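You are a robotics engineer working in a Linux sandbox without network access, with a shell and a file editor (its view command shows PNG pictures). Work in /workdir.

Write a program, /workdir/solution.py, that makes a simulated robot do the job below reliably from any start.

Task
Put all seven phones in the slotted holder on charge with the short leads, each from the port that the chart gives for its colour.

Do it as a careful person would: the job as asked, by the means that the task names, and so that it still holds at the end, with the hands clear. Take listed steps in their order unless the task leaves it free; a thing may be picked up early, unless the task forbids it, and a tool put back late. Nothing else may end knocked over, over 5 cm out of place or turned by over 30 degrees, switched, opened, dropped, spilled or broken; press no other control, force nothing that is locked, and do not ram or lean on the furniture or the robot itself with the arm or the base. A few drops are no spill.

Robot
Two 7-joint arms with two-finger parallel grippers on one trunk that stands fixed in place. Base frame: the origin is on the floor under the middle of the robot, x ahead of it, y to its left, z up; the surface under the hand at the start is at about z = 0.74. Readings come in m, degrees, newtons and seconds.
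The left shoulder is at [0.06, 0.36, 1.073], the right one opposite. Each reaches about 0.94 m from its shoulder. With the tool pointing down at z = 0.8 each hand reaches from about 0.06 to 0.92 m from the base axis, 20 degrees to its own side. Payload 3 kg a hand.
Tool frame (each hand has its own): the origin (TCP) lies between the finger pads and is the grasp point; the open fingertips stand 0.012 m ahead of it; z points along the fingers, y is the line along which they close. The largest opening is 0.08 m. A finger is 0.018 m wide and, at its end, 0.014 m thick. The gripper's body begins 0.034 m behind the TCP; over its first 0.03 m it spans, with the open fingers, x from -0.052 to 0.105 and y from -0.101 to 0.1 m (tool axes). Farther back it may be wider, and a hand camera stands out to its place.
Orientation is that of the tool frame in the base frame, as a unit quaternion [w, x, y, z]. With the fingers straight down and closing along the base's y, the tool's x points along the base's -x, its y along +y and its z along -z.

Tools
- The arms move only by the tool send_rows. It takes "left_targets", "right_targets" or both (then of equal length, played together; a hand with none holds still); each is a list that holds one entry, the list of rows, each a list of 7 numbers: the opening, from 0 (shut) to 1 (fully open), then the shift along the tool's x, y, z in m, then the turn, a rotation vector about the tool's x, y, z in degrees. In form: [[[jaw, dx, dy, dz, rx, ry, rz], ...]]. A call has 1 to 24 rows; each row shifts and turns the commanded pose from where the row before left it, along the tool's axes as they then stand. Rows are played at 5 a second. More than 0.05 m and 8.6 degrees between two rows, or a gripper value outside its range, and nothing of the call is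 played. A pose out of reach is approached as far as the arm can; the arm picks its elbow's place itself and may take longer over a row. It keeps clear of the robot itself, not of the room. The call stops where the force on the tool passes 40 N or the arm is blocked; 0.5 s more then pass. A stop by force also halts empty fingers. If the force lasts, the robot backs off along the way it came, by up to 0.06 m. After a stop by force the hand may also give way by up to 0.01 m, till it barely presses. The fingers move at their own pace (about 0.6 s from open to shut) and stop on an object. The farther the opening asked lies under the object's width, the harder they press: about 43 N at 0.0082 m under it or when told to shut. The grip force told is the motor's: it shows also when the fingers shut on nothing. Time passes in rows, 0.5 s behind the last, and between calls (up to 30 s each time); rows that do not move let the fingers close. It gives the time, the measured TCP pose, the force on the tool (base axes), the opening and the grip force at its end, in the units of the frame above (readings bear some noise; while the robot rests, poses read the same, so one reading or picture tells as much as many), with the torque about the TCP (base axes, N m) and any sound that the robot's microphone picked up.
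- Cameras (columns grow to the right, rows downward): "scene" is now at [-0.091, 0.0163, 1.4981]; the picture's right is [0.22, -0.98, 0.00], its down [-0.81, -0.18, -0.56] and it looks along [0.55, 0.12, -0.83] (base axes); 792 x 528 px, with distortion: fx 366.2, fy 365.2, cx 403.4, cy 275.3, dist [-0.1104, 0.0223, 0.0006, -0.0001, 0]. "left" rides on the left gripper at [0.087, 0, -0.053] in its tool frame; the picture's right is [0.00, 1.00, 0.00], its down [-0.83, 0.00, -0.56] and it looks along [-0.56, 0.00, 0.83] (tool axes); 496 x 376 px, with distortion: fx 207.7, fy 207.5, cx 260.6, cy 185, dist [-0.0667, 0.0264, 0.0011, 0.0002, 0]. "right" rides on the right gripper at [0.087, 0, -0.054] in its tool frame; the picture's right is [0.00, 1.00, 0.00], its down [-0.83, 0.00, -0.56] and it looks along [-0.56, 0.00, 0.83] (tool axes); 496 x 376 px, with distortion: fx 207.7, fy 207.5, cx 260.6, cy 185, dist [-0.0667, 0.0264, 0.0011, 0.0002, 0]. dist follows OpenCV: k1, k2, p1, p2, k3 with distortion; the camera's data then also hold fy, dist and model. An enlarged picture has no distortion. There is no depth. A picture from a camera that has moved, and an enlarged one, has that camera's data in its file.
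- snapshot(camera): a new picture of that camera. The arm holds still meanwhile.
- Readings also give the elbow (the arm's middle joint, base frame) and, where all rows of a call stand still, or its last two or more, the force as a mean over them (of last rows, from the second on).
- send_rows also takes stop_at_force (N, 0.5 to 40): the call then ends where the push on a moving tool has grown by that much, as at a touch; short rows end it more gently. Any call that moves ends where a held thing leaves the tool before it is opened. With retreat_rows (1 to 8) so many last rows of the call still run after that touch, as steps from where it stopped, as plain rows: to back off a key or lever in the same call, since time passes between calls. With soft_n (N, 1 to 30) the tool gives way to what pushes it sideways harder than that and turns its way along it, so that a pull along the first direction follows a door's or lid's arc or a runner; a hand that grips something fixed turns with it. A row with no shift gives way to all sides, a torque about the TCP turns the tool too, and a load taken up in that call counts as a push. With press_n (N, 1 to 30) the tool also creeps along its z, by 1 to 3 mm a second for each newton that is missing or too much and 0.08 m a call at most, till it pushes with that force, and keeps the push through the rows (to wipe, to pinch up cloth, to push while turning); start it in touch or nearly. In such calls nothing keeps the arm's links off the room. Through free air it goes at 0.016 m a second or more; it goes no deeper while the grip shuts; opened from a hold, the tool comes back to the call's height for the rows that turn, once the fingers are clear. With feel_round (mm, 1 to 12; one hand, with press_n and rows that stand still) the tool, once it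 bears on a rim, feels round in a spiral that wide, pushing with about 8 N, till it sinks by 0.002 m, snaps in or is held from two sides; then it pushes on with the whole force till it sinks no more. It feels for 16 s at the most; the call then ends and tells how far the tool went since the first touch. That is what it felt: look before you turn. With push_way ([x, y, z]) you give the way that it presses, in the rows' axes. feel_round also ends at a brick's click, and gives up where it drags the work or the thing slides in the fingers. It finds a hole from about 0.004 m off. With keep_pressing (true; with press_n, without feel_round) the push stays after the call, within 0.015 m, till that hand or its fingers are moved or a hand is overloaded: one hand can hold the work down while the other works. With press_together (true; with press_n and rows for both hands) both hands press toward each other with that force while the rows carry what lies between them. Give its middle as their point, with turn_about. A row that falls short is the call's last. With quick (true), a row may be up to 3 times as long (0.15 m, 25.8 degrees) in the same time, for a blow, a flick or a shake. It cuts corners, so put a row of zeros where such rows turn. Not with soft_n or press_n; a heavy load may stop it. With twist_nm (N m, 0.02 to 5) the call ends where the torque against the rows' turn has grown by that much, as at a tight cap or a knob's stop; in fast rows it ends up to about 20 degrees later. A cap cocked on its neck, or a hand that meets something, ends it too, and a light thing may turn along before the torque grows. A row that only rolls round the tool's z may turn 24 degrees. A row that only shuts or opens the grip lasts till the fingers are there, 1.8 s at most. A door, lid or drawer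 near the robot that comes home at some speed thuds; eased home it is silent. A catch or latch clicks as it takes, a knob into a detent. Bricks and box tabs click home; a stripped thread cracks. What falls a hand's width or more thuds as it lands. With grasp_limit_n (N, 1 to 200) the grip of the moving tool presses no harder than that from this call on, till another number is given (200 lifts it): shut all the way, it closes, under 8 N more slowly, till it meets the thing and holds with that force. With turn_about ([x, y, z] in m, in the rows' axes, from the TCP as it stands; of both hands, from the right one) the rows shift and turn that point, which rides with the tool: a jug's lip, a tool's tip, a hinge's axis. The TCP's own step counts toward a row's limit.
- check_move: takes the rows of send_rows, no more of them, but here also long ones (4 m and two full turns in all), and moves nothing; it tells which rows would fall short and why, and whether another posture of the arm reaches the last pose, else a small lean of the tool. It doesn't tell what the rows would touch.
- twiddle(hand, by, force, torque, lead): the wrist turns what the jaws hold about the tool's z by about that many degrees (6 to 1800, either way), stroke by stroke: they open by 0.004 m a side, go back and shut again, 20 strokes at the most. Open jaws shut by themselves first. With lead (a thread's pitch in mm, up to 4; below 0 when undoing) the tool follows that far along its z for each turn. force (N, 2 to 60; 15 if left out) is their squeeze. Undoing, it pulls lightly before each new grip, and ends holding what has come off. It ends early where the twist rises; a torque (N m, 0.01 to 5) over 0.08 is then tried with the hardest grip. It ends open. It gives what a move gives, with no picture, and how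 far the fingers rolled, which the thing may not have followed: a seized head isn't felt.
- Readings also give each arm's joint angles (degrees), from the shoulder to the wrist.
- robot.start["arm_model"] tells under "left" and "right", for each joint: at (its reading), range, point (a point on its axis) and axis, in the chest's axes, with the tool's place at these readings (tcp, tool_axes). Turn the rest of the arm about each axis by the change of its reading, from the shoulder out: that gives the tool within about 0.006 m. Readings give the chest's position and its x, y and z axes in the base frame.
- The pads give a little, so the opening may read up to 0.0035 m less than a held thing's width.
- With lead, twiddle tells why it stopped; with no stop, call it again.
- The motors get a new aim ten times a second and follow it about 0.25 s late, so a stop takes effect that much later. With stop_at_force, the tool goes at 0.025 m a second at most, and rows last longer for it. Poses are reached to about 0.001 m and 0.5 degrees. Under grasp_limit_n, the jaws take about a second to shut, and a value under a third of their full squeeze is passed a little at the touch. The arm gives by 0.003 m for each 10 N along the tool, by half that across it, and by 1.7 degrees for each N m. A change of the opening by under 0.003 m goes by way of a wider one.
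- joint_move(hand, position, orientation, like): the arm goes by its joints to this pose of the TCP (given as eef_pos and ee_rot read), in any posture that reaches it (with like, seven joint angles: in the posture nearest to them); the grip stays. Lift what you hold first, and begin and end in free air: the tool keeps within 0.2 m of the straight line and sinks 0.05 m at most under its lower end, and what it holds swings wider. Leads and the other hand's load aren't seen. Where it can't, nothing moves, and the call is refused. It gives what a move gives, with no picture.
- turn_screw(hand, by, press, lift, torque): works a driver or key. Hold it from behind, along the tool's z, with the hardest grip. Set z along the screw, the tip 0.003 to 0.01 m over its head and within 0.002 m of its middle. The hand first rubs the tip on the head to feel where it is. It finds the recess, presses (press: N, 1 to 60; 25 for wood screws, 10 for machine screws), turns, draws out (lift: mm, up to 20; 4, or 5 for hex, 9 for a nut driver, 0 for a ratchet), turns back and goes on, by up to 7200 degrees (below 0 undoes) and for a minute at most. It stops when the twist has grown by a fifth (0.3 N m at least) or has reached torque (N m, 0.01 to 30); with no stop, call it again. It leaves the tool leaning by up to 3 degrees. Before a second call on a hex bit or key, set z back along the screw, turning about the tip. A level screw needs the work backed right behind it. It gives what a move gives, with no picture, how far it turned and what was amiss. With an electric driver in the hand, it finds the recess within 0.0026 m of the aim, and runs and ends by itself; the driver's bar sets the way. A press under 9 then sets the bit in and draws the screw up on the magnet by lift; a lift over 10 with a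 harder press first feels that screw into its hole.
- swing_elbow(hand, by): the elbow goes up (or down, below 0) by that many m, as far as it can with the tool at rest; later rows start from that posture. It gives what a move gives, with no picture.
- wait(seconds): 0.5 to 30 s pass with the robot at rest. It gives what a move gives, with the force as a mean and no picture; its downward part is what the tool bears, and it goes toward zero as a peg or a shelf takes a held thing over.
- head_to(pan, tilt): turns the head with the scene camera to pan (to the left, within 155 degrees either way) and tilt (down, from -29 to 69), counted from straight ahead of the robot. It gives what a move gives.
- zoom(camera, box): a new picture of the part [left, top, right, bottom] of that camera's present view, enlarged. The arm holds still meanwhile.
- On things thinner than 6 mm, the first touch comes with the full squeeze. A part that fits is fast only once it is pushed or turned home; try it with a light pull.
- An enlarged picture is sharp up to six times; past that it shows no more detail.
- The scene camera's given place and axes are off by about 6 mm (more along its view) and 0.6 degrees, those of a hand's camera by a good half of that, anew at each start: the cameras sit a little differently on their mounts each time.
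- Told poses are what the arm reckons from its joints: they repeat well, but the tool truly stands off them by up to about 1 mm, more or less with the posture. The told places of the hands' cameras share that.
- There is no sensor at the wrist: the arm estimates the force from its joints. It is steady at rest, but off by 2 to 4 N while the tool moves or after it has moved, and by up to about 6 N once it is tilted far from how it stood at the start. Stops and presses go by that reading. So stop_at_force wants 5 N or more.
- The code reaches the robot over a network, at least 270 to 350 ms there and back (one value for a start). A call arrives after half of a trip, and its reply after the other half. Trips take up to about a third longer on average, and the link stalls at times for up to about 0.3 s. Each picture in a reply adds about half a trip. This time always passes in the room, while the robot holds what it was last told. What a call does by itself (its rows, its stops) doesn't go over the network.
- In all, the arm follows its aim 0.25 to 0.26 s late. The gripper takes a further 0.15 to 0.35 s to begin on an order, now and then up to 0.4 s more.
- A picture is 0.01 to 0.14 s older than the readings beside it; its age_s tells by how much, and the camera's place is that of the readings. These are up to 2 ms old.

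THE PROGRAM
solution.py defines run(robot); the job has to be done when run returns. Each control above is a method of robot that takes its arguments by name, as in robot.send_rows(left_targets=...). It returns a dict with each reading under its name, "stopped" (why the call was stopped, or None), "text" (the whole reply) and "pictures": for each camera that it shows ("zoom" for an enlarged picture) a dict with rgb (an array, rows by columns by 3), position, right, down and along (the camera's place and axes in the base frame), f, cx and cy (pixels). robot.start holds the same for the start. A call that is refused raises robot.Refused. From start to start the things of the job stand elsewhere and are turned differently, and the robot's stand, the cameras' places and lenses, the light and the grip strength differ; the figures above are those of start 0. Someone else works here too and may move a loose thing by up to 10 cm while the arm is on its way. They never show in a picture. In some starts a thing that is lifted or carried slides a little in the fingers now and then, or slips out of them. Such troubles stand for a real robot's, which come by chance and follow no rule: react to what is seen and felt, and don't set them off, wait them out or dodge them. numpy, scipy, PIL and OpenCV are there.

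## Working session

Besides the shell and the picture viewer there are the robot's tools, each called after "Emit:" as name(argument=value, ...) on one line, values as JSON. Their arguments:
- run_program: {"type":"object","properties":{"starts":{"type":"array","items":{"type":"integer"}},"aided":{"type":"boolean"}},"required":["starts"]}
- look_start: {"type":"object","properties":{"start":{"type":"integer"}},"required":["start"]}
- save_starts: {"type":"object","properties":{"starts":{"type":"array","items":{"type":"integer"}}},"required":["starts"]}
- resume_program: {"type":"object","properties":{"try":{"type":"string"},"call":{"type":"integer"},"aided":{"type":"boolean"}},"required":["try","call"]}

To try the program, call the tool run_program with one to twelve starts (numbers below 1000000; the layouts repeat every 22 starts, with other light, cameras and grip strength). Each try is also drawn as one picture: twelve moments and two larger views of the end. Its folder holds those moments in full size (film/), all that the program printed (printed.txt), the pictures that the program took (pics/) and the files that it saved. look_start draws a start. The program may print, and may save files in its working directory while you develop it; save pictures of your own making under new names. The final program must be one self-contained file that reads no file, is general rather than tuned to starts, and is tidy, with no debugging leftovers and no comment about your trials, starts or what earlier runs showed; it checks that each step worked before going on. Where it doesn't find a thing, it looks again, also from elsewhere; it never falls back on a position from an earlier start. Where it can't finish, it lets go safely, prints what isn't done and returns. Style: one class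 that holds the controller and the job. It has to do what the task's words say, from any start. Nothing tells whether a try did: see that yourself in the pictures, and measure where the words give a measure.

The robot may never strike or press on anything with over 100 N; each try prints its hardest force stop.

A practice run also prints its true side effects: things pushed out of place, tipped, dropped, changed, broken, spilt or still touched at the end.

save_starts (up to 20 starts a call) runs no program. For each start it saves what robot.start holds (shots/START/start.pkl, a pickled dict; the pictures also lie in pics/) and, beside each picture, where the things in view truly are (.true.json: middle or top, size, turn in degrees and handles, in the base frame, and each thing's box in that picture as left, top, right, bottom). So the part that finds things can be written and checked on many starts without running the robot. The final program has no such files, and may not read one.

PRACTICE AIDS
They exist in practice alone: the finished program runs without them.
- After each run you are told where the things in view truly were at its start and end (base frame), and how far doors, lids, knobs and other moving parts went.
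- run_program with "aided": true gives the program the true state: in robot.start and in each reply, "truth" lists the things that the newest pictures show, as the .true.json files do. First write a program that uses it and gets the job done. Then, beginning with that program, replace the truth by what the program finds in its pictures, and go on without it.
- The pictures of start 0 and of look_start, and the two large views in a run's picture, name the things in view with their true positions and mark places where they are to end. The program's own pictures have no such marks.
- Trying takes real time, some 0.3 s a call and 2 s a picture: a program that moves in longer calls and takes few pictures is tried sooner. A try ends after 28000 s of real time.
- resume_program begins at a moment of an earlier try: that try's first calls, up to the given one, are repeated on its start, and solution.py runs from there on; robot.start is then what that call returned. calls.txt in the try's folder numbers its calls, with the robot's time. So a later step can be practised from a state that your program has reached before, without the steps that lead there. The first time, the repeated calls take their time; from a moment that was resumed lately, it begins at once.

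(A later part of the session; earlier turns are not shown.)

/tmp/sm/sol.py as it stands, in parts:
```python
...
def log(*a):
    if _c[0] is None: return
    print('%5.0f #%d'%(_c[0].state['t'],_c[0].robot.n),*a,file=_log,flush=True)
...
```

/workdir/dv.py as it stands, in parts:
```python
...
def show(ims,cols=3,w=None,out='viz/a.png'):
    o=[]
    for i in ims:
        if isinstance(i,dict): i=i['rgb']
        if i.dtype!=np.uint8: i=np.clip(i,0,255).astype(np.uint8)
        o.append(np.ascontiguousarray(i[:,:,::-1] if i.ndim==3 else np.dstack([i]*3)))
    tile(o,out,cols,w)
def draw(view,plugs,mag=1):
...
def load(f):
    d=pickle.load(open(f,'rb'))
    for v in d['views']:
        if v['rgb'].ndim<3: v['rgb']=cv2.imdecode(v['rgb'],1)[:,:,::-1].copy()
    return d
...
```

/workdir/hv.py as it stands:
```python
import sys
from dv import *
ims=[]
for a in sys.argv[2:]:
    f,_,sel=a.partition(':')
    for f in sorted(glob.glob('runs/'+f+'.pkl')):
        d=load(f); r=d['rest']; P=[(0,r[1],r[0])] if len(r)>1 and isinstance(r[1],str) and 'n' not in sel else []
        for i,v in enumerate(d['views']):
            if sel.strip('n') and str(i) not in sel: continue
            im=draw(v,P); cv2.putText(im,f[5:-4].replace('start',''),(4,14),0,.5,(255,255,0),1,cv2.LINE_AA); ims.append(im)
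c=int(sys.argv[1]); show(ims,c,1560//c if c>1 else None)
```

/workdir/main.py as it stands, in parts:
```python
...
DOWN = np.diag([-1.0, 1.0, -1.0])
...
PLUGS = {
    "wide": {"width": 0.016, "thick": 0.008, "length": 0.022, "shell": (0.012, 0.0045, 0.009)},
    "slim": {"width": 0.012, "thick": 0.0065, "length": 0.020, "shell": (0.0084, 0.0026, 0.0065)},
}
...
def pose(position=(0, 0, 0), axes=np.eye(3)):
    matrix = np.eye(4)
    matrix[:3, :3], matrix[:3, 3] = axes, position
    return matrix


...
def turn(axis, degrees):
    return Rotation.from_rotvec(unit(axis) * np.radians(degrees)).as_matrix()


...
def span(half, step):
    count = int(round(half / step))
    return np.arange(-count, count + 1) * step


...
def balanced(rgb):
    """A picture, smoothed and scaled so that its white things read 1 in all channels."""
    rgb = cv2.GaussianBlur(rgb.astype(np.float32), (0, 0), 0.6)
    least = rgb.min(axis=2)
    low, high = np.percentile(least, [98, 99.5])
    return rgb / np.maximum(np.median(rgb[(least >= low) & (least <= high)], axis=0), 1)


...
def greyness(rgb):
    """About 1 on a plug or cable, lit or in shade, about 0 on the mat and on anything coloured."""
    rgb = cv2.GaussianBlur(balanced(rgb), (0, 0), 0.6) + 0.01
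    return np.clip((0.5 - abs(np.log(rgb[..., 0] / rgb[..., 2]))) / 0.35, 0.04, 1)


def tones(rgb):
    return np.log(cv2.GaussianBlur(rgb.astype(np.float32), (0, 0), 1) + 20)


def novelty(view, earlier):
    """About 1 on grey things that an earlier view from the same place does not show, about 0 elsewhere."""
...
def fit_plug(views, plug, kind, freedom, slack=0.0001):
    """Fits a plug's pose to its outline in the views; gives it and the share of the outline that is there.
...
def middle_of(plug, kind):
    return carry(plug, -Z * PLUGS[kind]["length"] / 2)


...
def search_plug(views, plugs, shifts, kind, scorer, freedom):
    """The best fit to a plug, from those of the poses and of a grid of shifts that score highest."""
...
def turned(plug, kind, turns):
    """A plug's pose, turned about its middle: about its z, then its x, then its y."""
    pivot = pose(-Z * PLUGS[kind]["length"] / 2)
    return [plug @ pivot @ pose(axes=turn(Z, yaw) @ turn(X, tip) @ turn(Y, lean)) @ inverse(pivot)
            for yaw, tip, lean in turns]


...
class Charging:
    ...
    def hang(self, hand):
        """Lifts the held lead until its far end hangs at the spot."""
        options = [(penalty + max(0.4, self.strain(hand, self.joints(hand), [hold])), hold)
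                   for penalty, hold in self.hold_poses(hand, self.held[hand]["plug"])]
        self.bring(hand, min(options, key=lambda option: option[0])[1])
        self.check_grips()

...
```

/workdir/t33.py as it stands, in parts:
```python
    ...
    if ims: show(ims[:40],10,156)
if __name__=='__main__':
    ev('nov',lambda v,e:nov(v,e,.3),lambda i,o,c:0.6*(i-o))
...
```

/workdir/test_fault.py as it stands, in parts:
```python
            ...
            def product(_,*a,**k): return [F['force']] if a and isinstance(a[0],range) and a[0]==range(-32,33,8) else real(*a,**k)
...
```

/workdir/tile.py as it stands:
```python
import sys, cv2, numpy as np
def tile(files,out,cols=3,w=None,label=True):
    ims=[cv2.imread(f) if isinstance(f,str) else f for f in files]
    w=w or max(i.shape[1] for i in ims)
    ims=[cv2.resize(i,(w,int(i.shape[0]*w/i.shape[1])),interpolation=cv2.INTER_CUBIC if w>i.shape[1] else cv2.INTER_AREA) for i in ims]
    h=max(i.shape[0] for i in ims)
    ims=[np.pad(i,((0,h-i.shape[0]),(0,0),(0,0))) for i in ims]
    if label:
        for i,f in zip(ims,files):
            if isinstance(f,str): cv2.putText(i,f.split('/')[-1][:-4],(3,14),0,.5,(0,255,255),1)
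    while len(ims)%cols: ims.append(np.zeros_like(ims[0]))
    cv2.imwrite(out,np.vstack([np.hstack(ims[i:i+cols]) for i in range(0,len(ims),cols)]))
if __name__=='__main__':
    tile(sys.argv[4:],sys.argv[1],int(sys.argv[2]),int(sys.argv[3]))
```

```bash
cd /workdir; cp main.py keep_024.py; cat > t45.py <<'E'
from dv import *
import sys,time
from multiprocessing import Pool
def prep(d):
    for v in d['views']:
        v['white']=greyness(v['rgb']); v['shade']=np.log(balanced(v['rgb']).mean(axis=2)+0.05)
    return d['views']
def wide(views,point,kind,reach=.057,cell=.003):
    aims=[(t,a) for t,n in((0,1),(25,6),(50,12),(75,15),(100,15)) for a in np.arange(n)*360/n]
    plugs=[pose(point+Z*.025,turn(Z,a)@turn(X,t)@DOWN@turn(Z,r))@pose(Z*PLUGS[kind]['length']/2) for t,a in aims for r in(0,45,90,135)]
    def cube(reach,cell): return np.stack(np.meshgrid(*[span(reach, cell)] * 3), axis=-1).reshape(len(span(reach, cell)), -1, 3)
    best=search_plug(views,plugs,cube(reach,cell),kind,area_scores,(0.006,)*3+(15,15,25))
    f=search_plug(views,turned(best[0],kind,itertools.product(range(0,180,18),(-11,0,11),(-11,0,11))),cube(.007,.001),kind,edge_scores,(0.006,)*3+(10,10,25))
    return max(best,f,key=lambda f:f[1])
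def one(f):
    d=load(f); V=prep(d); plug,kind,spot=d['rest']
    s0=fit_plug(V,plug,kind,(.001,)*6,.0012)[1]
    if s0>.62: return None
    t=time.time(); p,s=wide(V,spot,kind)
    return f,s0,s,p,kind,spot,time.time()-t
if __name__=='__main__':
    fs=sorted(glob.glob('runs/024_start*/k*hang.pkl'))
    R_=[r for r in Pool(8).map(one,fs) if r]; pickle.dump(R_,open('wide.pkl','wb'))
    print(len(fs),len(R_))
    for f,s0,s,p,kind,spot,t in R_: print(f[9:-9],kind,'%.2f -> %.2f'%(s0,s),((middle_of(p,kind)-spot)*1000).round(),'tilt %.0f az %.0f'%(np.degrees(np.arccos(-p[2,2])),np.degrees(np.arctan2(p[1,2],p[0,2]))),'%.1fs'%t)
E
nproc; time OMP_NUM_THREADS=1 python3 t45.py
```

```text
2
355 74
start0/k037 wide 0.36 -> 0.37 [-26.   5.  20.] tilt 9 az 59 9.8s
start0/k038 wide 0.60 -> 0.60 [  1. -13.  -1.] tilt 16 az -106 10.0s
start1/k008 wide 0.36 -> 0.42 [ 22. -18. -28.] tilt 111 az 93 10.1s
start1/k009 wide 0.36 -> 0.31 [19.  1. -9.] tilt 119 az 87 10.1s
start1/k010 wide 0.36 -> 0.31 [ 19. -10. -16.] tilt 115 az 97 10.2s
start1/k011 wide 0.35 -> 0.32 [21.  2. -7.] tilt 108 az 92 10.6s
start1/k012 wide 0.33 -> 0.32 [ 19. -10. -16.] tilt 115 az 97 10.4s
start1/k013 wide 0.35 -> 0.32 [19.  3. -8.] tilt 119 az 87 10.9s
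start1/k033 slim 0.38 -> 0.35 [19. 44. 47.] tilt 16 az 75 9.6s
start1/k034 slim 0.38 -> 0.31 [20. 44. 45.] tilt 16 az 74 9.7s
start1/k035 slim 0.38 -> 0.40 [ 49. -57.   1.] tilt 66 az -92 10.0s
start1/k036 slim 0.38 -> 0.32 [20. 38. 44.] tilt 39 az 84 10.0s
start1/k037 slim 0.38 -> 0.35 [20. 44. 47.] tilt 16 az 74 9.8s
start1/k056 slim 0.59 -> 0.71 [14.  7. -1.] tilt 26 az 40 9.4s
start1/k063 wide 0.61 -> 0.60 [-3.  6. -0.] tilt 2 az 172 10.2s
start1/k064 wide 0.62 -> 0.61 [-3.  6.  0.] tilt 3 az 170 10.5s
start10/k011 wide 0.61 -> 0.67 [-15. -12.  11.] tilt 24 az -58 10.0s
start10/k012 wide 0.61 -> 0.68 [-15. -12.  11.] tilt 24 az -59 10.1s
start10/k024 slim 0.57 -> 0.59 [ 1. -6.  1.] tilt 3 az -28 9.8s
start10/k026 wide 0.51 -> 0.49 [ 8.  2. -1.] tilt 6 az -107 10.2s
start10/k027 wide 0.52 -> 0.48 [ 8.  2. -1.] tilt 6 az -104 10.4s
start10/k028 wide 0.42 -> 0.48 [ 9.  2. -1.] tilt 13 az -156 10.7s
start10/k029 wide 0.54 -> 0.49 [ 9.  2. -1.] tilt 13 az -154 10.7s
start10/k030 wide 0.60 -> 0.61 [ 3.  0. -1.] tilt 6 az -25 10.7s
start10/k031 wide 0.61 -> 0.64 [3. 0. 0.] tilt 8 az -14 10.6s
start10/k038 slim 0.59 -> 0.56 [-3.  1.  6.] tilt 6 az -34 9.7s
start10/k039 slim 0.59 -> 0.57 [-2.  1.  6.] tilt 8 az -61 9.4s
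start10/k041 slim 0.29 -> 0.28 [ 21.   8. -31.] tilt 89 az 81 9.7s
start10/k042 slim 0.31 -> 0.34 [  4. -56. -25.] tilt 77 az -82 10.0s
start15/k039 slim 0.61 -> 0.64 [-6. -2.  5.] tilt 17 az 8 9.8s
start15/k041 slim 0.36 -> 0.38 [50. 54.  2.] tilt 63 az 81 10.4s
start15/k052 wide 0.58 -> 0.59 [ 4.  1. -1.] tilt 7 az -17 10.2s
start15/k053 wide 0.60 -> 0.61 [ 4.  1. -1.] tilt 7 az -19 10.3s
start2/k014 wide 0.60 -> 0.60 [-0. -0.  3.] tilt 16 az 178 10.9s
start2/k015 wide 0.61 -> 0.60 [-0. -0.  3.] tilt 16 az 178 10.4s
start2/k016 wide 0.61 -> 0.62 [1. 2. 0.] tilt 15 az -177 10.6s
start2/k017 wide 0.62 -> 0.62 [2. 2. 0.] tilt 16 az -177 10.6s
start2/k033 wide 0.55 -> 0.56 [ 2.  2. -0.] tilt 6 az -30 10.8s
start2/k034 wide 0.56 -> 0.58 [ 2.  1. -1.] tilt 7 az -28 10.5s
start4/k004 wide 0.60 -> 0.60 [15. -5.  2.] tilt 3 az -58 10.6s
start4/k005 wide 0.59 -> 0.59 [15. -6.  2.] tilt 3 az -61 10.9s
start4/k052 slim 0.34 -> 0.67 [-16.   0.  56.] tilt 52 az 126 10.2s
start6/k010 wide 0.60 -> 0.63 [ 4.  1. -2.] tilt 8 az -11 10.7s
start6/k011 wide 0.61 -> 0.63 [ 4.  1. -2.] tilt 8 az -10 10.5s
start6/k016 wide 0.61 -> 0.61 [-25.   4.   1.] tilt 5 az -130 7.9s
start6/k017 wide 0.59 -> 0.60 [-25.   4.   1.] tilt 5 az -130 10.7s
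start6/k022 wide 0.44 -> 0.34 [ 40. -20. -25.] tilt 27 az 47 10.7s
start6/k023 wide 0.44 -> 0.34 [ 40. -20. -25.] tilt 27 az 47 7.5s
start6/k024 wide 0.44 -> 0.35 [ 40. -20. -25.] tilt 27 az 47 4.7s
start6/k025 wide 0.45 -> 0.34 [ 40. -20. -25.] tilt 27 az 48 4.0s
start6/k026 wide 0.48 -> 0.34 [ 40. -20. -25.] tilt 27 az 47 3.7s
start6/k027 wide 0.44 -> 0.34 [ 40. -20. -25.] tilt 27 az 47 3.6s
start6/k031 slim 0.33 -> 0.26 [10. 48. 45.] tilt 62 az 108 3.6s
start6/k032 slim 0.36 -> 0.23 [13. 46. 46.] tilt 75 az 110 2.3s
start6/k033 slim 0.34 -> 0.45 [10. 29. 37.] tilt 66 az -87 2.2s
start6/k034 slim 0.34 -> 0.24 [13. 56. 39.] tilt 62 az 102 10.2s
start6/k035 slim 0.37 -> 0.24 [12. 55. 42.] tilt 80 az 104 10.2s
start6/k036 slim 0.38 -> 0.24 [11. 55. 42.] tilt 60 az 100 7.7s
start6/k040 wide 0.36 -> 0.31 [-14. -13.  29.] tilt 54 az -100 5.0s
start6/k041 wide 0.35 -> 0.38 [ 15. -16.  40.] tilt 44 az -91 4.2s
start6/k042 wide 0.37 -> 0.38 [ 15. -15.  10.] tilt 45 az -118 3.6s
start6/k047 slim 0.38 -> 0.37 [47. 21. -1.] tilt 34 az -51 3.4s
start6/k048 slim 0.41 -> 0.40 [47. 14. -0.] tilt 22 az -7 3.3s
start6/k049 slim 0.38 -> 0.37 [47. 21. -1.] tilt 35 az -52 10.3s
start6/k050 slim 0.39 -> 0.36 [47. 20. -0.] tilt 31 az -45 9.7s
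start6/k051 slim 0.38 -> 0.36 [46. 18.  1.] tilt 38 az -71 6.4s
start6/k052 slim 0.37 -> 0.37 [47. 14. -1.] tilt 20 az -10 4.5s
start7/k063 wide 0.31 -> 0.45 [ 55. -63.  15.] tilt 59 az -56 9.4s
start7/k064 wide 0.30 -> 0.46 [ 55. -64.  16.] tilt 54 az -56 5.2s
start7/k065 wide 0.32 -> 0.36 [ 52. -64.  19.] tilt 100 az -89 4.5s
start7/k066 wide 0.27 -> 0.34 [ 51. -64.  21.] tilt 94 az -88 3.5s
start7/k067 wide 0.27 -> 0.33 [ 51. -55.  21.] tilt 84 az -81 3.6s
start7/k068 wide 0.29 -> 0.35 [ 52. -64.  19.] tilt 100 az -89 3.6s
start7/k072 slim 0.48 -> 0.43 [-19.   7.  10.] tilt 6 az -164 2.8s
real	1m58.943s
user	3m44.878s
sys	0m7.478s
```

```bash
cd /workdir; python3 hv.py 3 '024_start1/k009_hang' '024_start1/k034_hang' '024_start6/k049_hang' '024_start7/k064_hang' '024_start10/k042_hang' '024_start15/k041_hang'
```

```text
(no output)
```

View /workdir/viz/a.png

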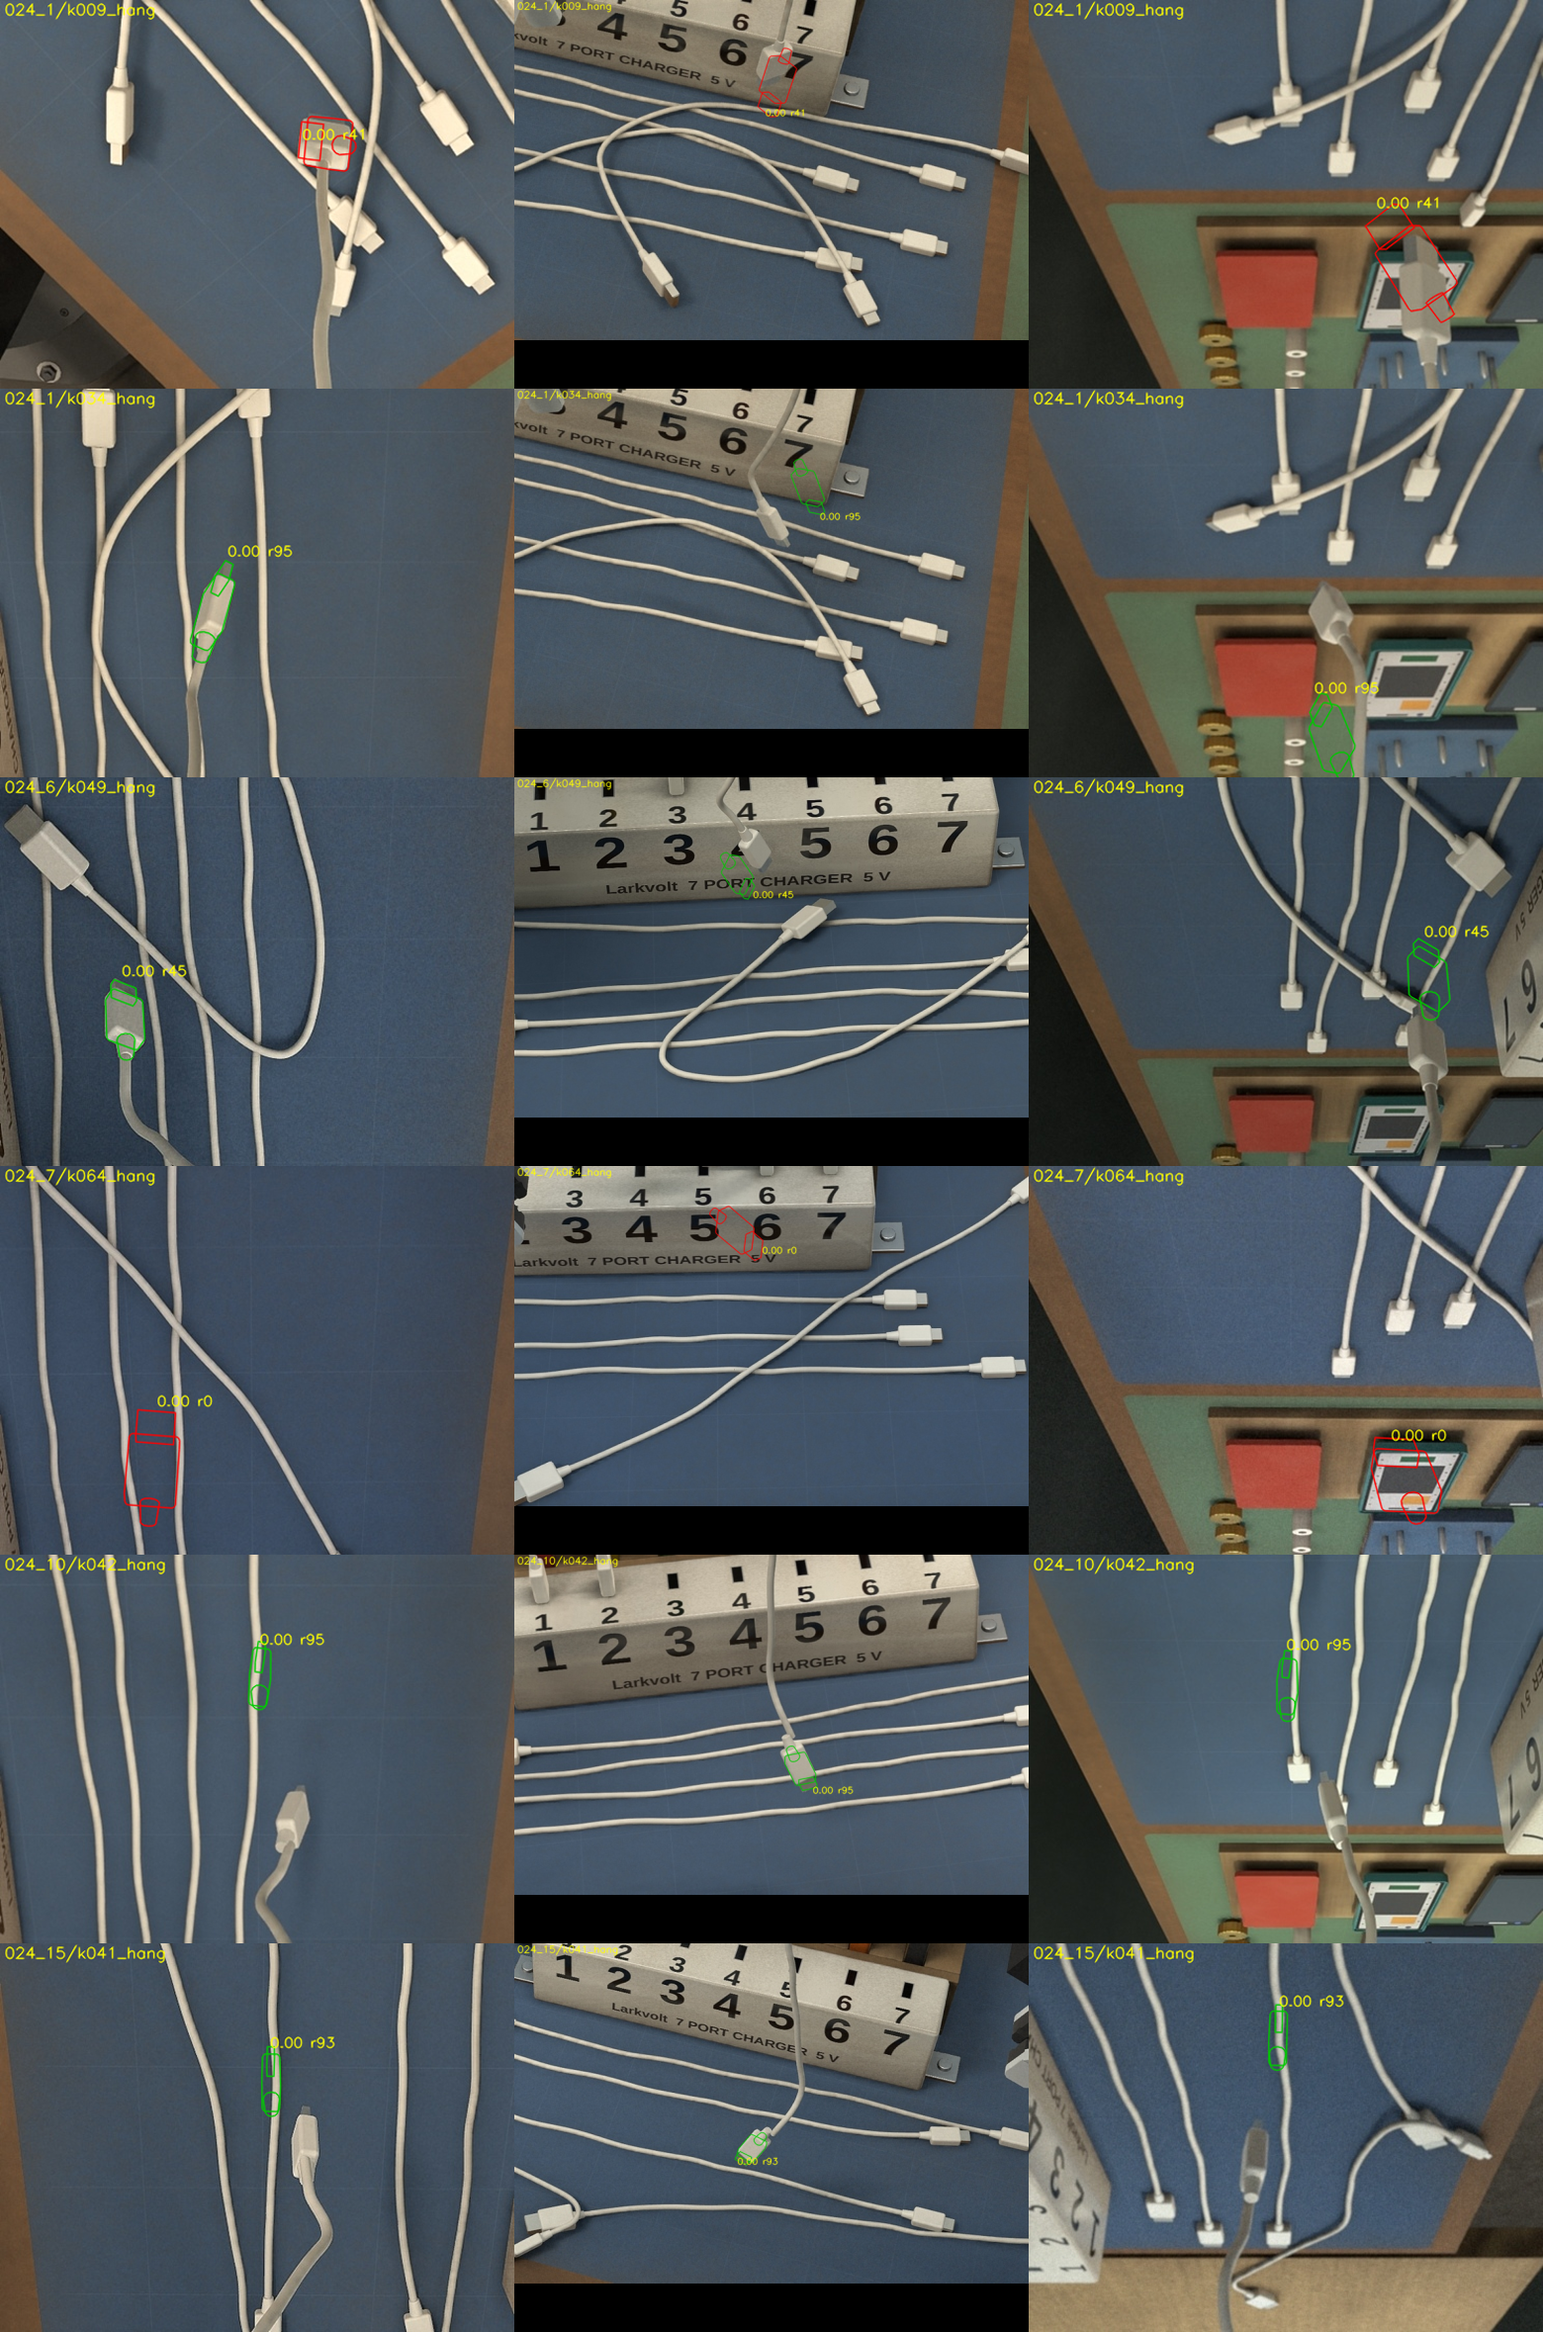

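```bash
cd /workdir; cat > t46.py <<'E'
from t45 import *
def cube(reach,cell): return np.stack(np.meshgrid(*[span(reach, cell)] * 3), axis=-1).reshape(len(span(reach, cell)), -1, 3)
def wide2(views,point,kind):
    aims=[(t,a) for t,n in((0,1),(28,6),(56,10),(84,12)) for a in np.arange(n)*360/n]
    out=[]
    for off in itertools.product((-.04,.04),(-.04,.04),(0.01,.06)):
        plugs=[pose(point+off,turn(Z,a)@turn(X,t)@DOWN@turn(Z,r))@pose(Z*PLUGS[kind]['length']/2) for t,a in aims for r in(0,60,120)]
        best=search_plug(views,plugs,cube(.042,.003),kind,area_scores,(0.006,)*3+(15,15,25))
        f=search_plug(views,turned(best[0],kind,itertools.product(range(0,180,18),(-11,0,11),(-11,0,11))),cube(.007,.001),kind,edge_scores,(0.006,)*3+(10,10,25))
        out.append(max(best,f,key=lambda f:f[1]))
    return out
def one(f):
    d=load('runs/024_start%s_hang.pkl'%f); V=prep(d); plug,kind,spot=d['rest']; t=time.time()
    o=wide2(V,spot,kind); p,s=max(o,key=lambda f:f[1])
    print(f,kind,np.round([x[1] for x in o],2),((middle_of(p,kind)-spot)*1000).round(),'tilt %.0f az %.0f'%(np.degrees(np.arccos(-p[2,2])),np.degrees(np.arctan2(p[1,2],p[0,2]))),'%.1fs'%(time.time()-t),flush=True)
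    return [draw(v,[(s,kind,p)]) for v in V]
if __name__=='__main__':
    ims=sum(Pool(2).map(one,['1/k009','1/k034','6/k025','6/k035','6/k041','6/k049']),[]); show(ims,3,440)
E
time OMP_NUM_THREADS=1 python3 t46.py
```

```text
1/k034 slim [0.35 0.22 0.36 0.3  0.74 0.49 0.73 0.51] [14.  2. 14.] tilt 36 az -108 10.1s
1/k009 wide [0.3  0.3  0.3  0.35 0.38 0.36 0.32 0.31] [ 68. -25. -18.] tilt 85 az -94 10.8s
6/k025 wide [0.35 0.22 0.25 0.27 0.46 0.42 0.43 0.42] [ 29. -34.  27.] tilt 11 az 121 10.4s
6/k035 slim [0.26 0.27 0.35 0.39 0.57 0.49 0.46 0.51] [ 67. -59.  12.] tilt 85 az -86 9.8s
6/k049 slim [0.31 0.36 0.32 0.37 0.32 0.37 0.4  0.69] [44.  6. 28.] tilt 21 az -75 9.6s
6/k041 wide [0.3  0.23 0.31 0.27 0.4  0.39 0.38 0.37] [ 14. -20.  36.] tilt 33 az -100 10.4s
real	0m31.623s
user	1m1.629s
sys	0m0.208s
```

```bash
cd /workdir; python3 - <<'E'
import json,glob,numpy as np
T=json.load(open(glob.glob('shots/0/pics/*scene*.true.json')[0]))
T=T if isinstance(T,list) else T.get('things',T)
for t in T:
    if 'plug' in str(t.get('name')) or 'lead' in str(t.get('name')): print({k:v for k,v in t.items() if k!='box'})
E
grep -A1 -E ' hang ' runs/024_start6/log.txt | sed -n '/ 5[34][0-9] /,+1p' | head -6 | cut -c1-150;  grep -A1 -E ' hang ' runs/024_start1/log.txt | grep -A1 -E ' 0\.[23][0-9] ' | cut -c1-150 | head -12
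```

```text
{'name': 'short lead', 'centre': [0.355, 0.024, 0.742], 'corners': [[0.348, 0.193, 0.744], [0.363, -0.145, 0.743], [0.363, -0.145, 0.743], [0.348, 0.193, 0.744]], 'top_z': 0.744}
{'name': 'wide plug', 'centre': [0.347, 0.21, 0.744], 'size': [0.008, 0.016, 0.038], 'yaw': 91.0, 'tilt': 90, 'foot_top_z': [0.74, 0.748]}
{'name': 'slim plug', 'centre': [0.363, -0.16, 0.743], 'size': [0.007, 0.012, 0.034], 'yaw': 94.0, 'tilt': 90, 'foot_top_z': [0.74, 0.747]}
{'name': 'short lead', 'centre': [0.384, 0.09, 0.742], 'corners': [[0.377, -0.079, 0.743], [0.377, -0.079, 0.743], [0.392, 0.259, 0.744], [0.392, 0.259, 0.744]], 'top_z': 0.744}
{'name': 'wide plug', 'centre': [0.393, 0.276, 0.744], 'size': [0.008, 0.016, 0.038], 'yaw': 86.0, 'tilt': 90, 'foot_top_z': [0.74, 0.748]}
{'name': 'slim plug', 'centre': [0.376, -0.093, 0.743], 'size': [0.007, 0.012, 0.034], 'yaw': 88.0, 'tilt': 90, 'foot_top_z': [0.74, 0.747]}
{'name': 'short lead', 'centre': [0.402, 0.028, 0.742], 'corners': [[0.397, -0.141, 0.743], [0.397, -0.141, 0.743], [0.407, 0.197, 0.744], [0.407, 0.197, 0.744]], 'top_z': 0.744}
{'name': 'wide plug', 'centre': [0.407, 0.214, 0.744], 'size': [0.008, 0.016, 0.038], 'yaw': 87.0, 'tilt': 90, 'foot_top_z': [0.74, 0.748]}
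{'name': 'slim plug', 'centre': [0.396, -0.156, 0.743], 'size': [0.007, 0.012, 0.034], 'yaw': 89.0, 'tilt': 90, 'foot_top_z': [0.74, 0.747]}
{'name': 'short lead', 'centre': [0.433, 0.086, 0.742], 'corners': [[0.433, 0.255, 0.744], [0.433, -0.083, 0.743], [0.433, -0.083, 0.743], [0.433, 0.255, 0.744]], 'top_z': 0.744}
{'name': 'wide plug', 'centre': [0.433, 0.272, 0.744], 'size': [0.008, 0.016, 0.038], 'yaw': 88.0, 'tilt': 90, 'foot_top_z': [0.74, 0.748]}
{'name': 'slim plug', 'centre': [0.433, -0.098, 0.743], 'size': [0.007, 0.012, 0.034], 'yaw': 93.0, 'tilt': 90, 'foot_top_z': [0.74, 0.747]}
{'name': 'short lead', 'centre': [0.458, 0.042, 0.742], 'corners': [[0.458, 0.211, 0.744], [0.458, -0.127, 0.743], [0.458, -0.127, 0.743], [0.458, 0.211, 0.744]], 'top_z': 0.744}
{'name': 'wide plug', 'centre': [0.458, 0.228, 0.744], 'size': [0.008, 0.016, 0.038], 'yaw': 88.0, 'tilt': 90, 'foot_top_z': [0.74, 0.748]}
{'name': 'slim plug', 'centre': [0.458, -0.142, 0.743], 'size': [0.007, 0.012, 0.034], 'yaw': 93.0, 'tilt': 90, 'foot_top_z': [0.74, 0.747]}
{'name': 'short lead', 'centre': [0.483, 0.086, 0.742], 'corners': [[0.483, 0.255, 0.744], [0.483, -0.083, 0.743], [0.483, -0.083, 0.743], [0.483, 0.255, 0.744]], 'top_z': 0.744}
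  535 #290   hang right slim 0.34 [46. 37. 20.] [14.2 18.7 42.2] tilt [-5. -1.] twist -10
  535 #290     truth [-0.5  8.7  5.9] yaw -126.0 tilt 68
  540 #294   hang right slim 0.35 [51. 34. 21.] [13.4 20.8 42. ] tilt [ -2. -18.] twist 11
  540 #294     truth [0.3 6.5 6.1] yaw -126.0 tilt 68
  545 #298   hang right slim 0.34 [52. 31. 18.] [12.9 23.8 42.5] tilt [-10. -32.] twist 35
  545 #298     truth [0.7 3.6 5.6] yaw -126.0 tilt 68
  141 #81   hang left wide 0.36 [58. 33. 19.] [39.   6.1 30.2] tilt [-27.   4.] twist -43
  141 #81     truth [ 2.4  4.4 12.2] yaw -139.0 tilt 2
  147 #85   hang left wide 0.36 [57. 33. 19.] [39.   6.1 30.2] tilt [-27.   4.] twist -43
  147 #85     truth [ 2.4  4.4 12.2] yaw -139.0 tilt 2
  152 #89   hang left wide 0.37 [59. 34. 19.] [39.   6.1 30.2] tilt [-26.   4.] twist -43
  152 #89     truth [ 2.4  4.4 12.2] yaw -139.0 tilt 2
  157 #93   hang left wide 0.35 [54. 35. 17.] [39.4  6.1 31.7] tilt [-28.   4.] twist -46
  157 #93     truth [ 2.   4.4 10.7] yaw -139.0 tilt 2
  162 #97   hang left wide 0.34 [53. 32. 15.] [38.6  6.3 32.5] tilt [-22.   7.] twist -45
  162 #97     truth [2.8 4.2 9.9] yaw -139.0 tilt 2
  168 #101   hang left wide 0.34 [42. 20. 43.] [ 29.8 -14.8  32.3] tilt [ -5. -47.] twist -6
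  168 #101     truth [11.6 25.4 10. ] yaw -139.0 tilt 2
```

```bash
cd /workdir; cat > t47.py <<'E'
from t45 import *
def cube(reach,cell): return np.stack(np.meshgrid(*[span(reach, cell)] * 3), axis=-1).reshape(len(span(reach, cell)), -1, 3)
def fan(kind,point,rings,rolls):
    return [pose(point,turn(Z,a)@turn(X,t)@DOWN@turn(Z,r))@pose(Z*PLUGS[kind]['length']/2) for t,n in rings for a in np.arange(n)*360/n for r in rolls]
def wide3(views,point,kind):
    out=[search_plug(views,fan(kind,point+Z*.025,((0,1),(30,6),(60,10),(90,12)),(0,60,120)),cube(.063,.003),kind,area_scores,(0.006,)*3+(15,15,25))]
    out.append(search_plug(views,fan(kind,middle_of(out[0][0],kind),((0,1),(22,6),(44,11),(66,15),(88,16)),(0,45,90,135)),cube(.014,.002),kind,area_scores,(0.006,)*3+(15,15,25)))
    b=max(out,key=lambda f:f[1])
    out.append(search_plug(views,turned(b[0],kind,itertools.product(range(0,180,18),(-11,0,11),(-11,0,11))),cube(.007,.001),kind,edge_scores,(0.006,)*3+(10,10,25)))
    return out
def one(a):
    f,e=a
    d=load('runs/024_start%s_hang.pkl'%f); V=prep(d); plug,kind,spot=d['rest']; t=time.time()
    E=load('runs/024_start%s/%s_hang.pkl'%(f.split('/')[0],e))['views']
    assert E[2]['camera']==V[2]['camera'],(f,e)
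    for v,w in zip(V[1:],E[1:]): v.update(white=novelty(v,w),shade=tones(v['rgb']))
    o=wide3(V,spot,kind); p,s=max(o,key=lambda f:f[1])
    fit_plug(V,p,kind,(.001,)*6,.0012)
    print(f,kind,np.round([x[1] for x in o],2),np.round(fit_plug.last[0],2),((middle_of(p,kind)-spot)*1000).round(),'tilt %.0f az %.0f'%(np.degrees(np.arccos(-p[2,2])),np.degrees(np.arctan2(p[1,2],p[0,2]))),'%.1fs'%(time.time()-t),flush=True)
    return [draw(V[0],[(s,kind,p)])]+[draw(dict(v,rgb=np.dstack([v['white']*255]*3).astype(np.uint8)),[(s,kind,p)]) for v in V[1:]]
if __name__=='__main__':
    ims=sum(Pool(2).map(one,[('1/k009','k006'),('1/k034','k040'),('6/k025','k016'),('6/k035','k059'),('6/k041','k059'),('6/k049','k078')]),[]); show(ims,3,440)
E
ls runs/024_start1 | grep -E 'k0[0-4]' | tr '\n' ' '; time OMP_NUM_THREADS=1 python3 t47.py
```

```text
k001_survey.pkl k002_pick.pkl k003_trouble.pkl k004_survey.pkl k005_pick.pkl k006_hang.pkl k007_hang.pkl k008_hang.pkl k009_hang.pkl k010_hang.pkl k011_hang.pkl k012_hang.pkl k013_hang.pkl k014_trouble.pkl k015_survey.pkl k016_pick.pkl k017_hang.pkl k018_hang.pkl k019_hang.pkl k020_hang.pkl k021_hang.pkl k022_hang.pkl k023_inspect.pkl k024_trouble.pkl k025_inspect.pkl k026_survey.pkl k027_pick.pkl k028_hang.pkl k029_hang.pkl k030_hang.pkl k031_hang.pkl k032_trouble.pkl k033_hang.pkl k034_hang.pkl k035_hang.pkl k036_hang.pkl k037_hang.pkl k038_hang.pkl k039_trouble.pkl k040_survey.pkl k041_pick.pkl k042_hang.pkl k043_hang.pkl k044_hang.pkl k045_hang.pkl k046_hang.pkl k047_hang.pkl k048_hang.pkl k049_hang.pkl 1/k009 wide [0.43 0.67 0.67] [0.54 0.59 0.91] [40. 10. 43.] tilt 2 az 22 2.6s
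6/k035 slim [0.32 0.73 0.78] [0.91 0.65 0.83] [13. 28. 48.] tilt 70 az -86 2.4s
6/k049 slim [0.35 0.82 0.82] [0.93 0.78 0.83] [44.  6. 29.] tilt 22 az -76 2.4s
6/k041 wide [0.21 0.2  0.29] [0.25 0.13 0.5 ] [ 14. -17.  35.] tilt 41 az 70 2.5smultiprocessing.pool.RemoteTraceback: 
"""
Traceback (most recent call last):
  File "/workdir/t47.py", line 14, in one
    E=load('runs/024_start%s/%s_hang.pkl'%(f.split('/')[0],e))['views']
      ~~~~^^^^^^^^^^^^^^^^^^^^^^^^^^^^^^^^^^^^^^^^^^^^^^^^^^^^
  File "/workdir/dv.py", line 28, in load
    d=pickle.load(open(f,'rb'))
                  ~~~~^^^^^^^^
FileNotFoundError: [Errno 2] No such file or directory: 'runs/024_start1/k040_hang.pkl'
"""

The above exception was the direct cause of the following exception:

Traceback (most recent call last):
  File "/workdir/t47.py", line 22, in <module>
    ims=sum(Pool(2).map(one,[('1/k009','k006'),('1/k034','k040'),('6/k025','k016'),('6/k035','k059'),('6/k041','k059'),('6/k049','k078')]),[]); show(ims,3,440)
            ~~~~~~~~~~~^^^^^^^^^^^^^^^^^^^^^^^^^^^^^^^^^^^^^^^^^^^^^^^^^^^^^^^^^^^^^^^^^^^^^^^^^^^^^^^^^^^^^^^^^^^^^^^^^^^^^^^^^^^^^^^^^^^
FileNotFoundError: [Errno 2] No such file or directory: 'runs/024_start1/k040_hang.pkl'

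real	0m5.717s
user	0m10.598s
sys	0m0.216s
```

```bash
cd /workdir; grep -E ' hang ' runs/024_start1/log.txt | cut -c1-100 | sed -n '13,30p'; sed -i "s/('1\/k034','k040')/('1\/k034','k030')/" t47.py;  time OMP_NUM_THREADS=1 python3 t47.py 2>&1 | tail -8
```

```text
  272 #157   hang left wide 0.74 [75. 71. 77.] [ 4.8  0.8 -1.2] tilt [ 9. -0.] twist 1
  277 #161   hang left wide 0.74 [75. 71. 78.] [ 4.8  0.8 -1.2] tilt [ 9. -0.] twist 1
  417 #242   hang left slim 0.72 [71. 68. 77.] [10.4 -3.   5.8] tilt [ 4. -3.] twist -16
  422 #246   hang left slim 0.71 [71. 67. 76.] [10.3 -3.   5.8] tilt [ 4. -3.] twist -15
  440 #256   hang right wide 0.72 [56. 82. 80.] [ 2.5 -0.2  2.8] tilt [ 7. -2.] twist -11
  445 #260   hang right wide 0.72 [55. 82. 80.] [ 2.4 -0.2  2.9] tilt [ 7. -2.] twist -10
  477 #280   hang left slim 0.39 [82. 11. 23.] [ 12.9 -11.3  51. ] tilt [-12. -28.] twist -24
  482 #284   hang left slim 0.39 [82. 11. 24.] [ 13.  -11.1  50.8] tilt [-11. -28.] twist -24
  487 #288   hang left slim 0.38 [80. 12. 23.] [ 13.  -10.9  50.3] tilt [-11. -28.] twist -24
  492 #292   hang left slim 0.39 [80. 14. 23.] [ 12.4 -12.2  52.7] tilt [-13. -30.] twist -22
  498 #296   hang left slim 0.38 [81. 11. 23.] [ 12.9 -11.2  50.9] tilt [-12. -29.] twist -23
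  503 #300   hang left slim 0.78 [90. 75. 73.] [13.8  1.8 13.4] tilt [-11. -32.] twist -27
  565 #335   hang left wide 0.72 [80. 59. 77.] [12.9 16.1  8.3] tilt [32.  6.] twist -46
  570 #339   hang left wide 0.72 [80. 60. 78.] [12.9 16.1  8.2] tilt [31.  5.] twist -46
  580 #344   hang left wide 0.71 [71. 80. 67.] [0.2 9.4 2.1] tilt [12. 30.] twist -1
  586 #348   hang left wide 0.71 [70. 80. 66.] [0.2 9.4 2.1] tilt [12. 29.] twist -1
  610 #359   hang right slim 0.67 [71. 61. 69.] [41.  -1.  20.9] tilt [32.  5.] twist -55
  615 #363   hang right slim 0.69 [77. 56. 72.] [40.7 -0.9 20.9] tilt [30.  5.] twist -58
    ims=sum(Pool(2).map(one,[('1/k009','k006'),('1/k034','k030'),('6/k025','k016'),('6/k035','k059'),('6/k041','k059'),('6/k049','k078')]),[]); show(ims,3,440)
            ~~~~~~~~~~~^^^^^^^^^^^^^^^^^^^^^^^^^^^^^^^^^^^^^^^^^^^^^^^^^^^^^^^^^^^^^^^^^^^^^^^^^^^^^^^^^^^^^^^^^^^^^^^^^^^^^^^^^^^^^^^^^^^
    return self._map_async(func, iterable, mapstar, chunksize).get()
           ~~~~~~~~~~~~~~~~~~~~~~~~~~~~~~~~~~~~~~~~~~~~~~~~~~~~~~~^^
    raise self._value
AssertionError: ('1/k034', 'k030')
real	0m5.606s
user	0m10.555s
sys	0m0.226s
```

```bash
cd /workdir; sed -i "s/('1\/k034','k030')/('1\/k034','k028')/" t47.py;  time OMP_NUM_THREADS=1 python3 t47.py 2>&1 | tail -8
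```

```text
    ims=sum(Pool(2).map(one,[('1/k009','k006'),('1/k034','k028'),('6/k025','k016'),('6/k035','k059'),('6/k041','k059'),('6/k049','k078')]),[]); show(ims,3,440)
            ~~~~~~~~~~~^^^^^^^^^^^^^^^^^^^^^^^^^^^^^^^^^^^^^^^^^^^^^^^^^^^^^^^^^^^^^^^^^^^^^^^^^^^^^^^^^^^^^^^^^^^^^^^^^^^^^^^^^^^^^^^^^^^
    return self._map_async(func, iterable, mapstar, chunksize).get()
           ~~~~~~~~~~~~~~~~~~~~~~~~~~~~~~~~~~~~~~~~~~~~~~~~~~~~~~~^^
    raise self._value
AssertionError: ('6/k025', 'k016')
real	0m8.111s
user	0m13.139s
sys	0m0.273s
```

View /workdir/viz/a.png

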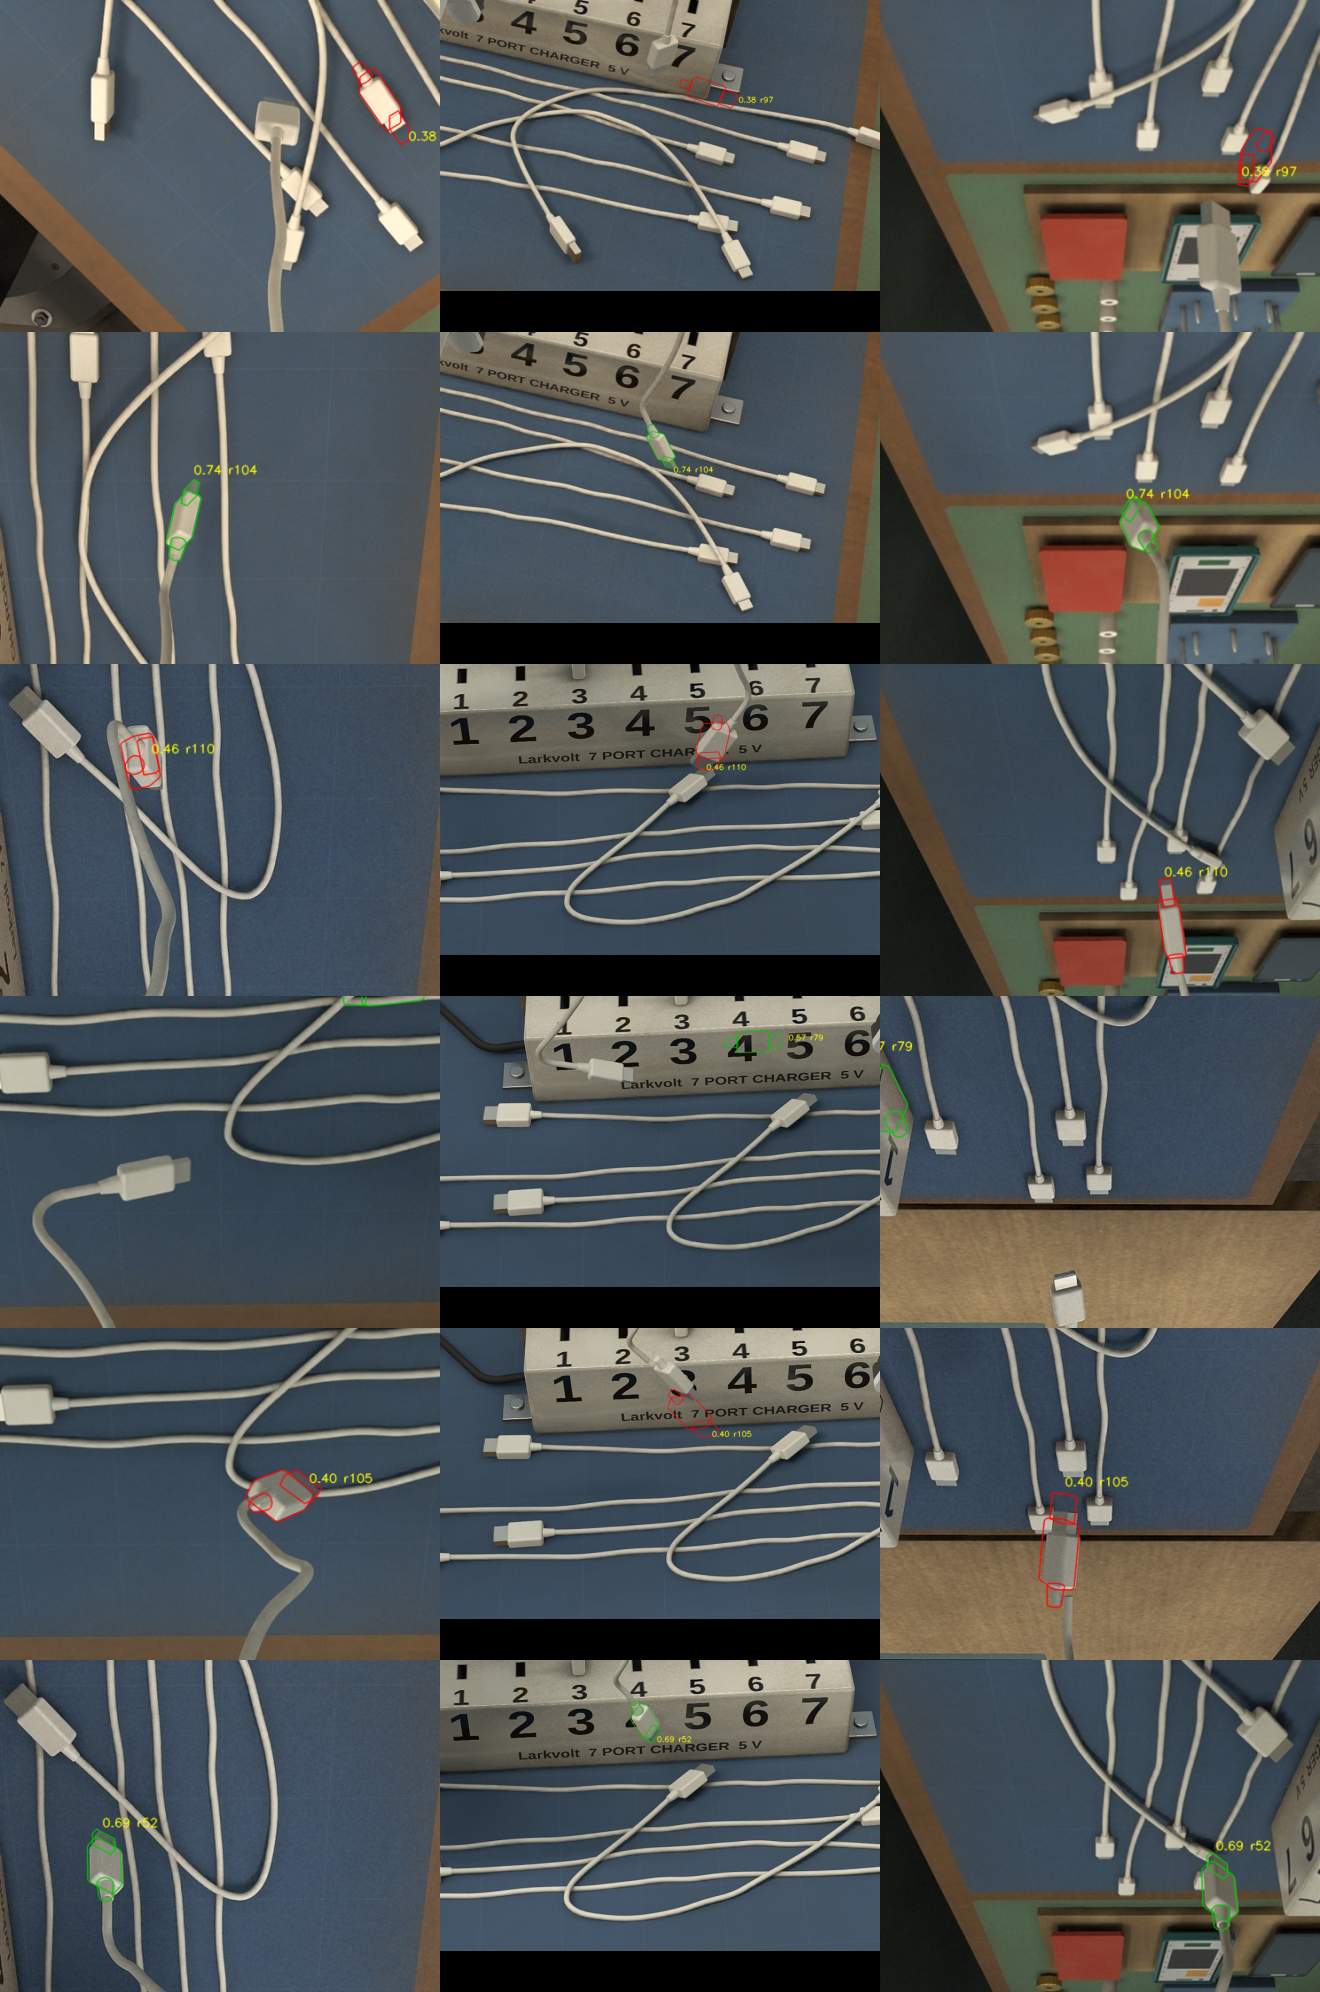

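```bash
cd /workdir; sed -i "s/('6\/k025','k016')/('6\/k025','k078')/; s/('6\/k041','k059')/('6\/k041','k035')/" t47.py;  time OMP_NUM_THREADS=1 python3 t47.py 2>&1 | tail -8
```

```text
1/k034 slim [0.36 0.48 0.83] [0.87 0.9  0.73] [14.  2. 14.] tilt 36 az -108 2.5s
1/k009 wide [0.43 0.67 0.67] [0.54 0.59 0.91] [40. 10. 43.] tilt 2 az 22 2.6s
6/k035 slim [0.32 0.73 0.78] [0.91 0.65 0.83] [13. 28. 48.] tilt 70 az -86 2.6s
6/k025 wide [0.41 0.44 0.75] [0.61 0.84 0.82] [ 29. -36.  26.] tilt 32 az 105 2.8s
6/k049 slim [0.35 0.82 0.82] [0.93 0.78 0.83] [44.  6. 29.] tilt 22 az -76 2.6s
6/k041 wide [0.21 0.25 0.39] [0.68 0.12 0.37] [ 14. -19.  36.] tilt 35 az -98 2.7s
real	0m8.681s
user	0m16.360s
sys	0m0.358s
```

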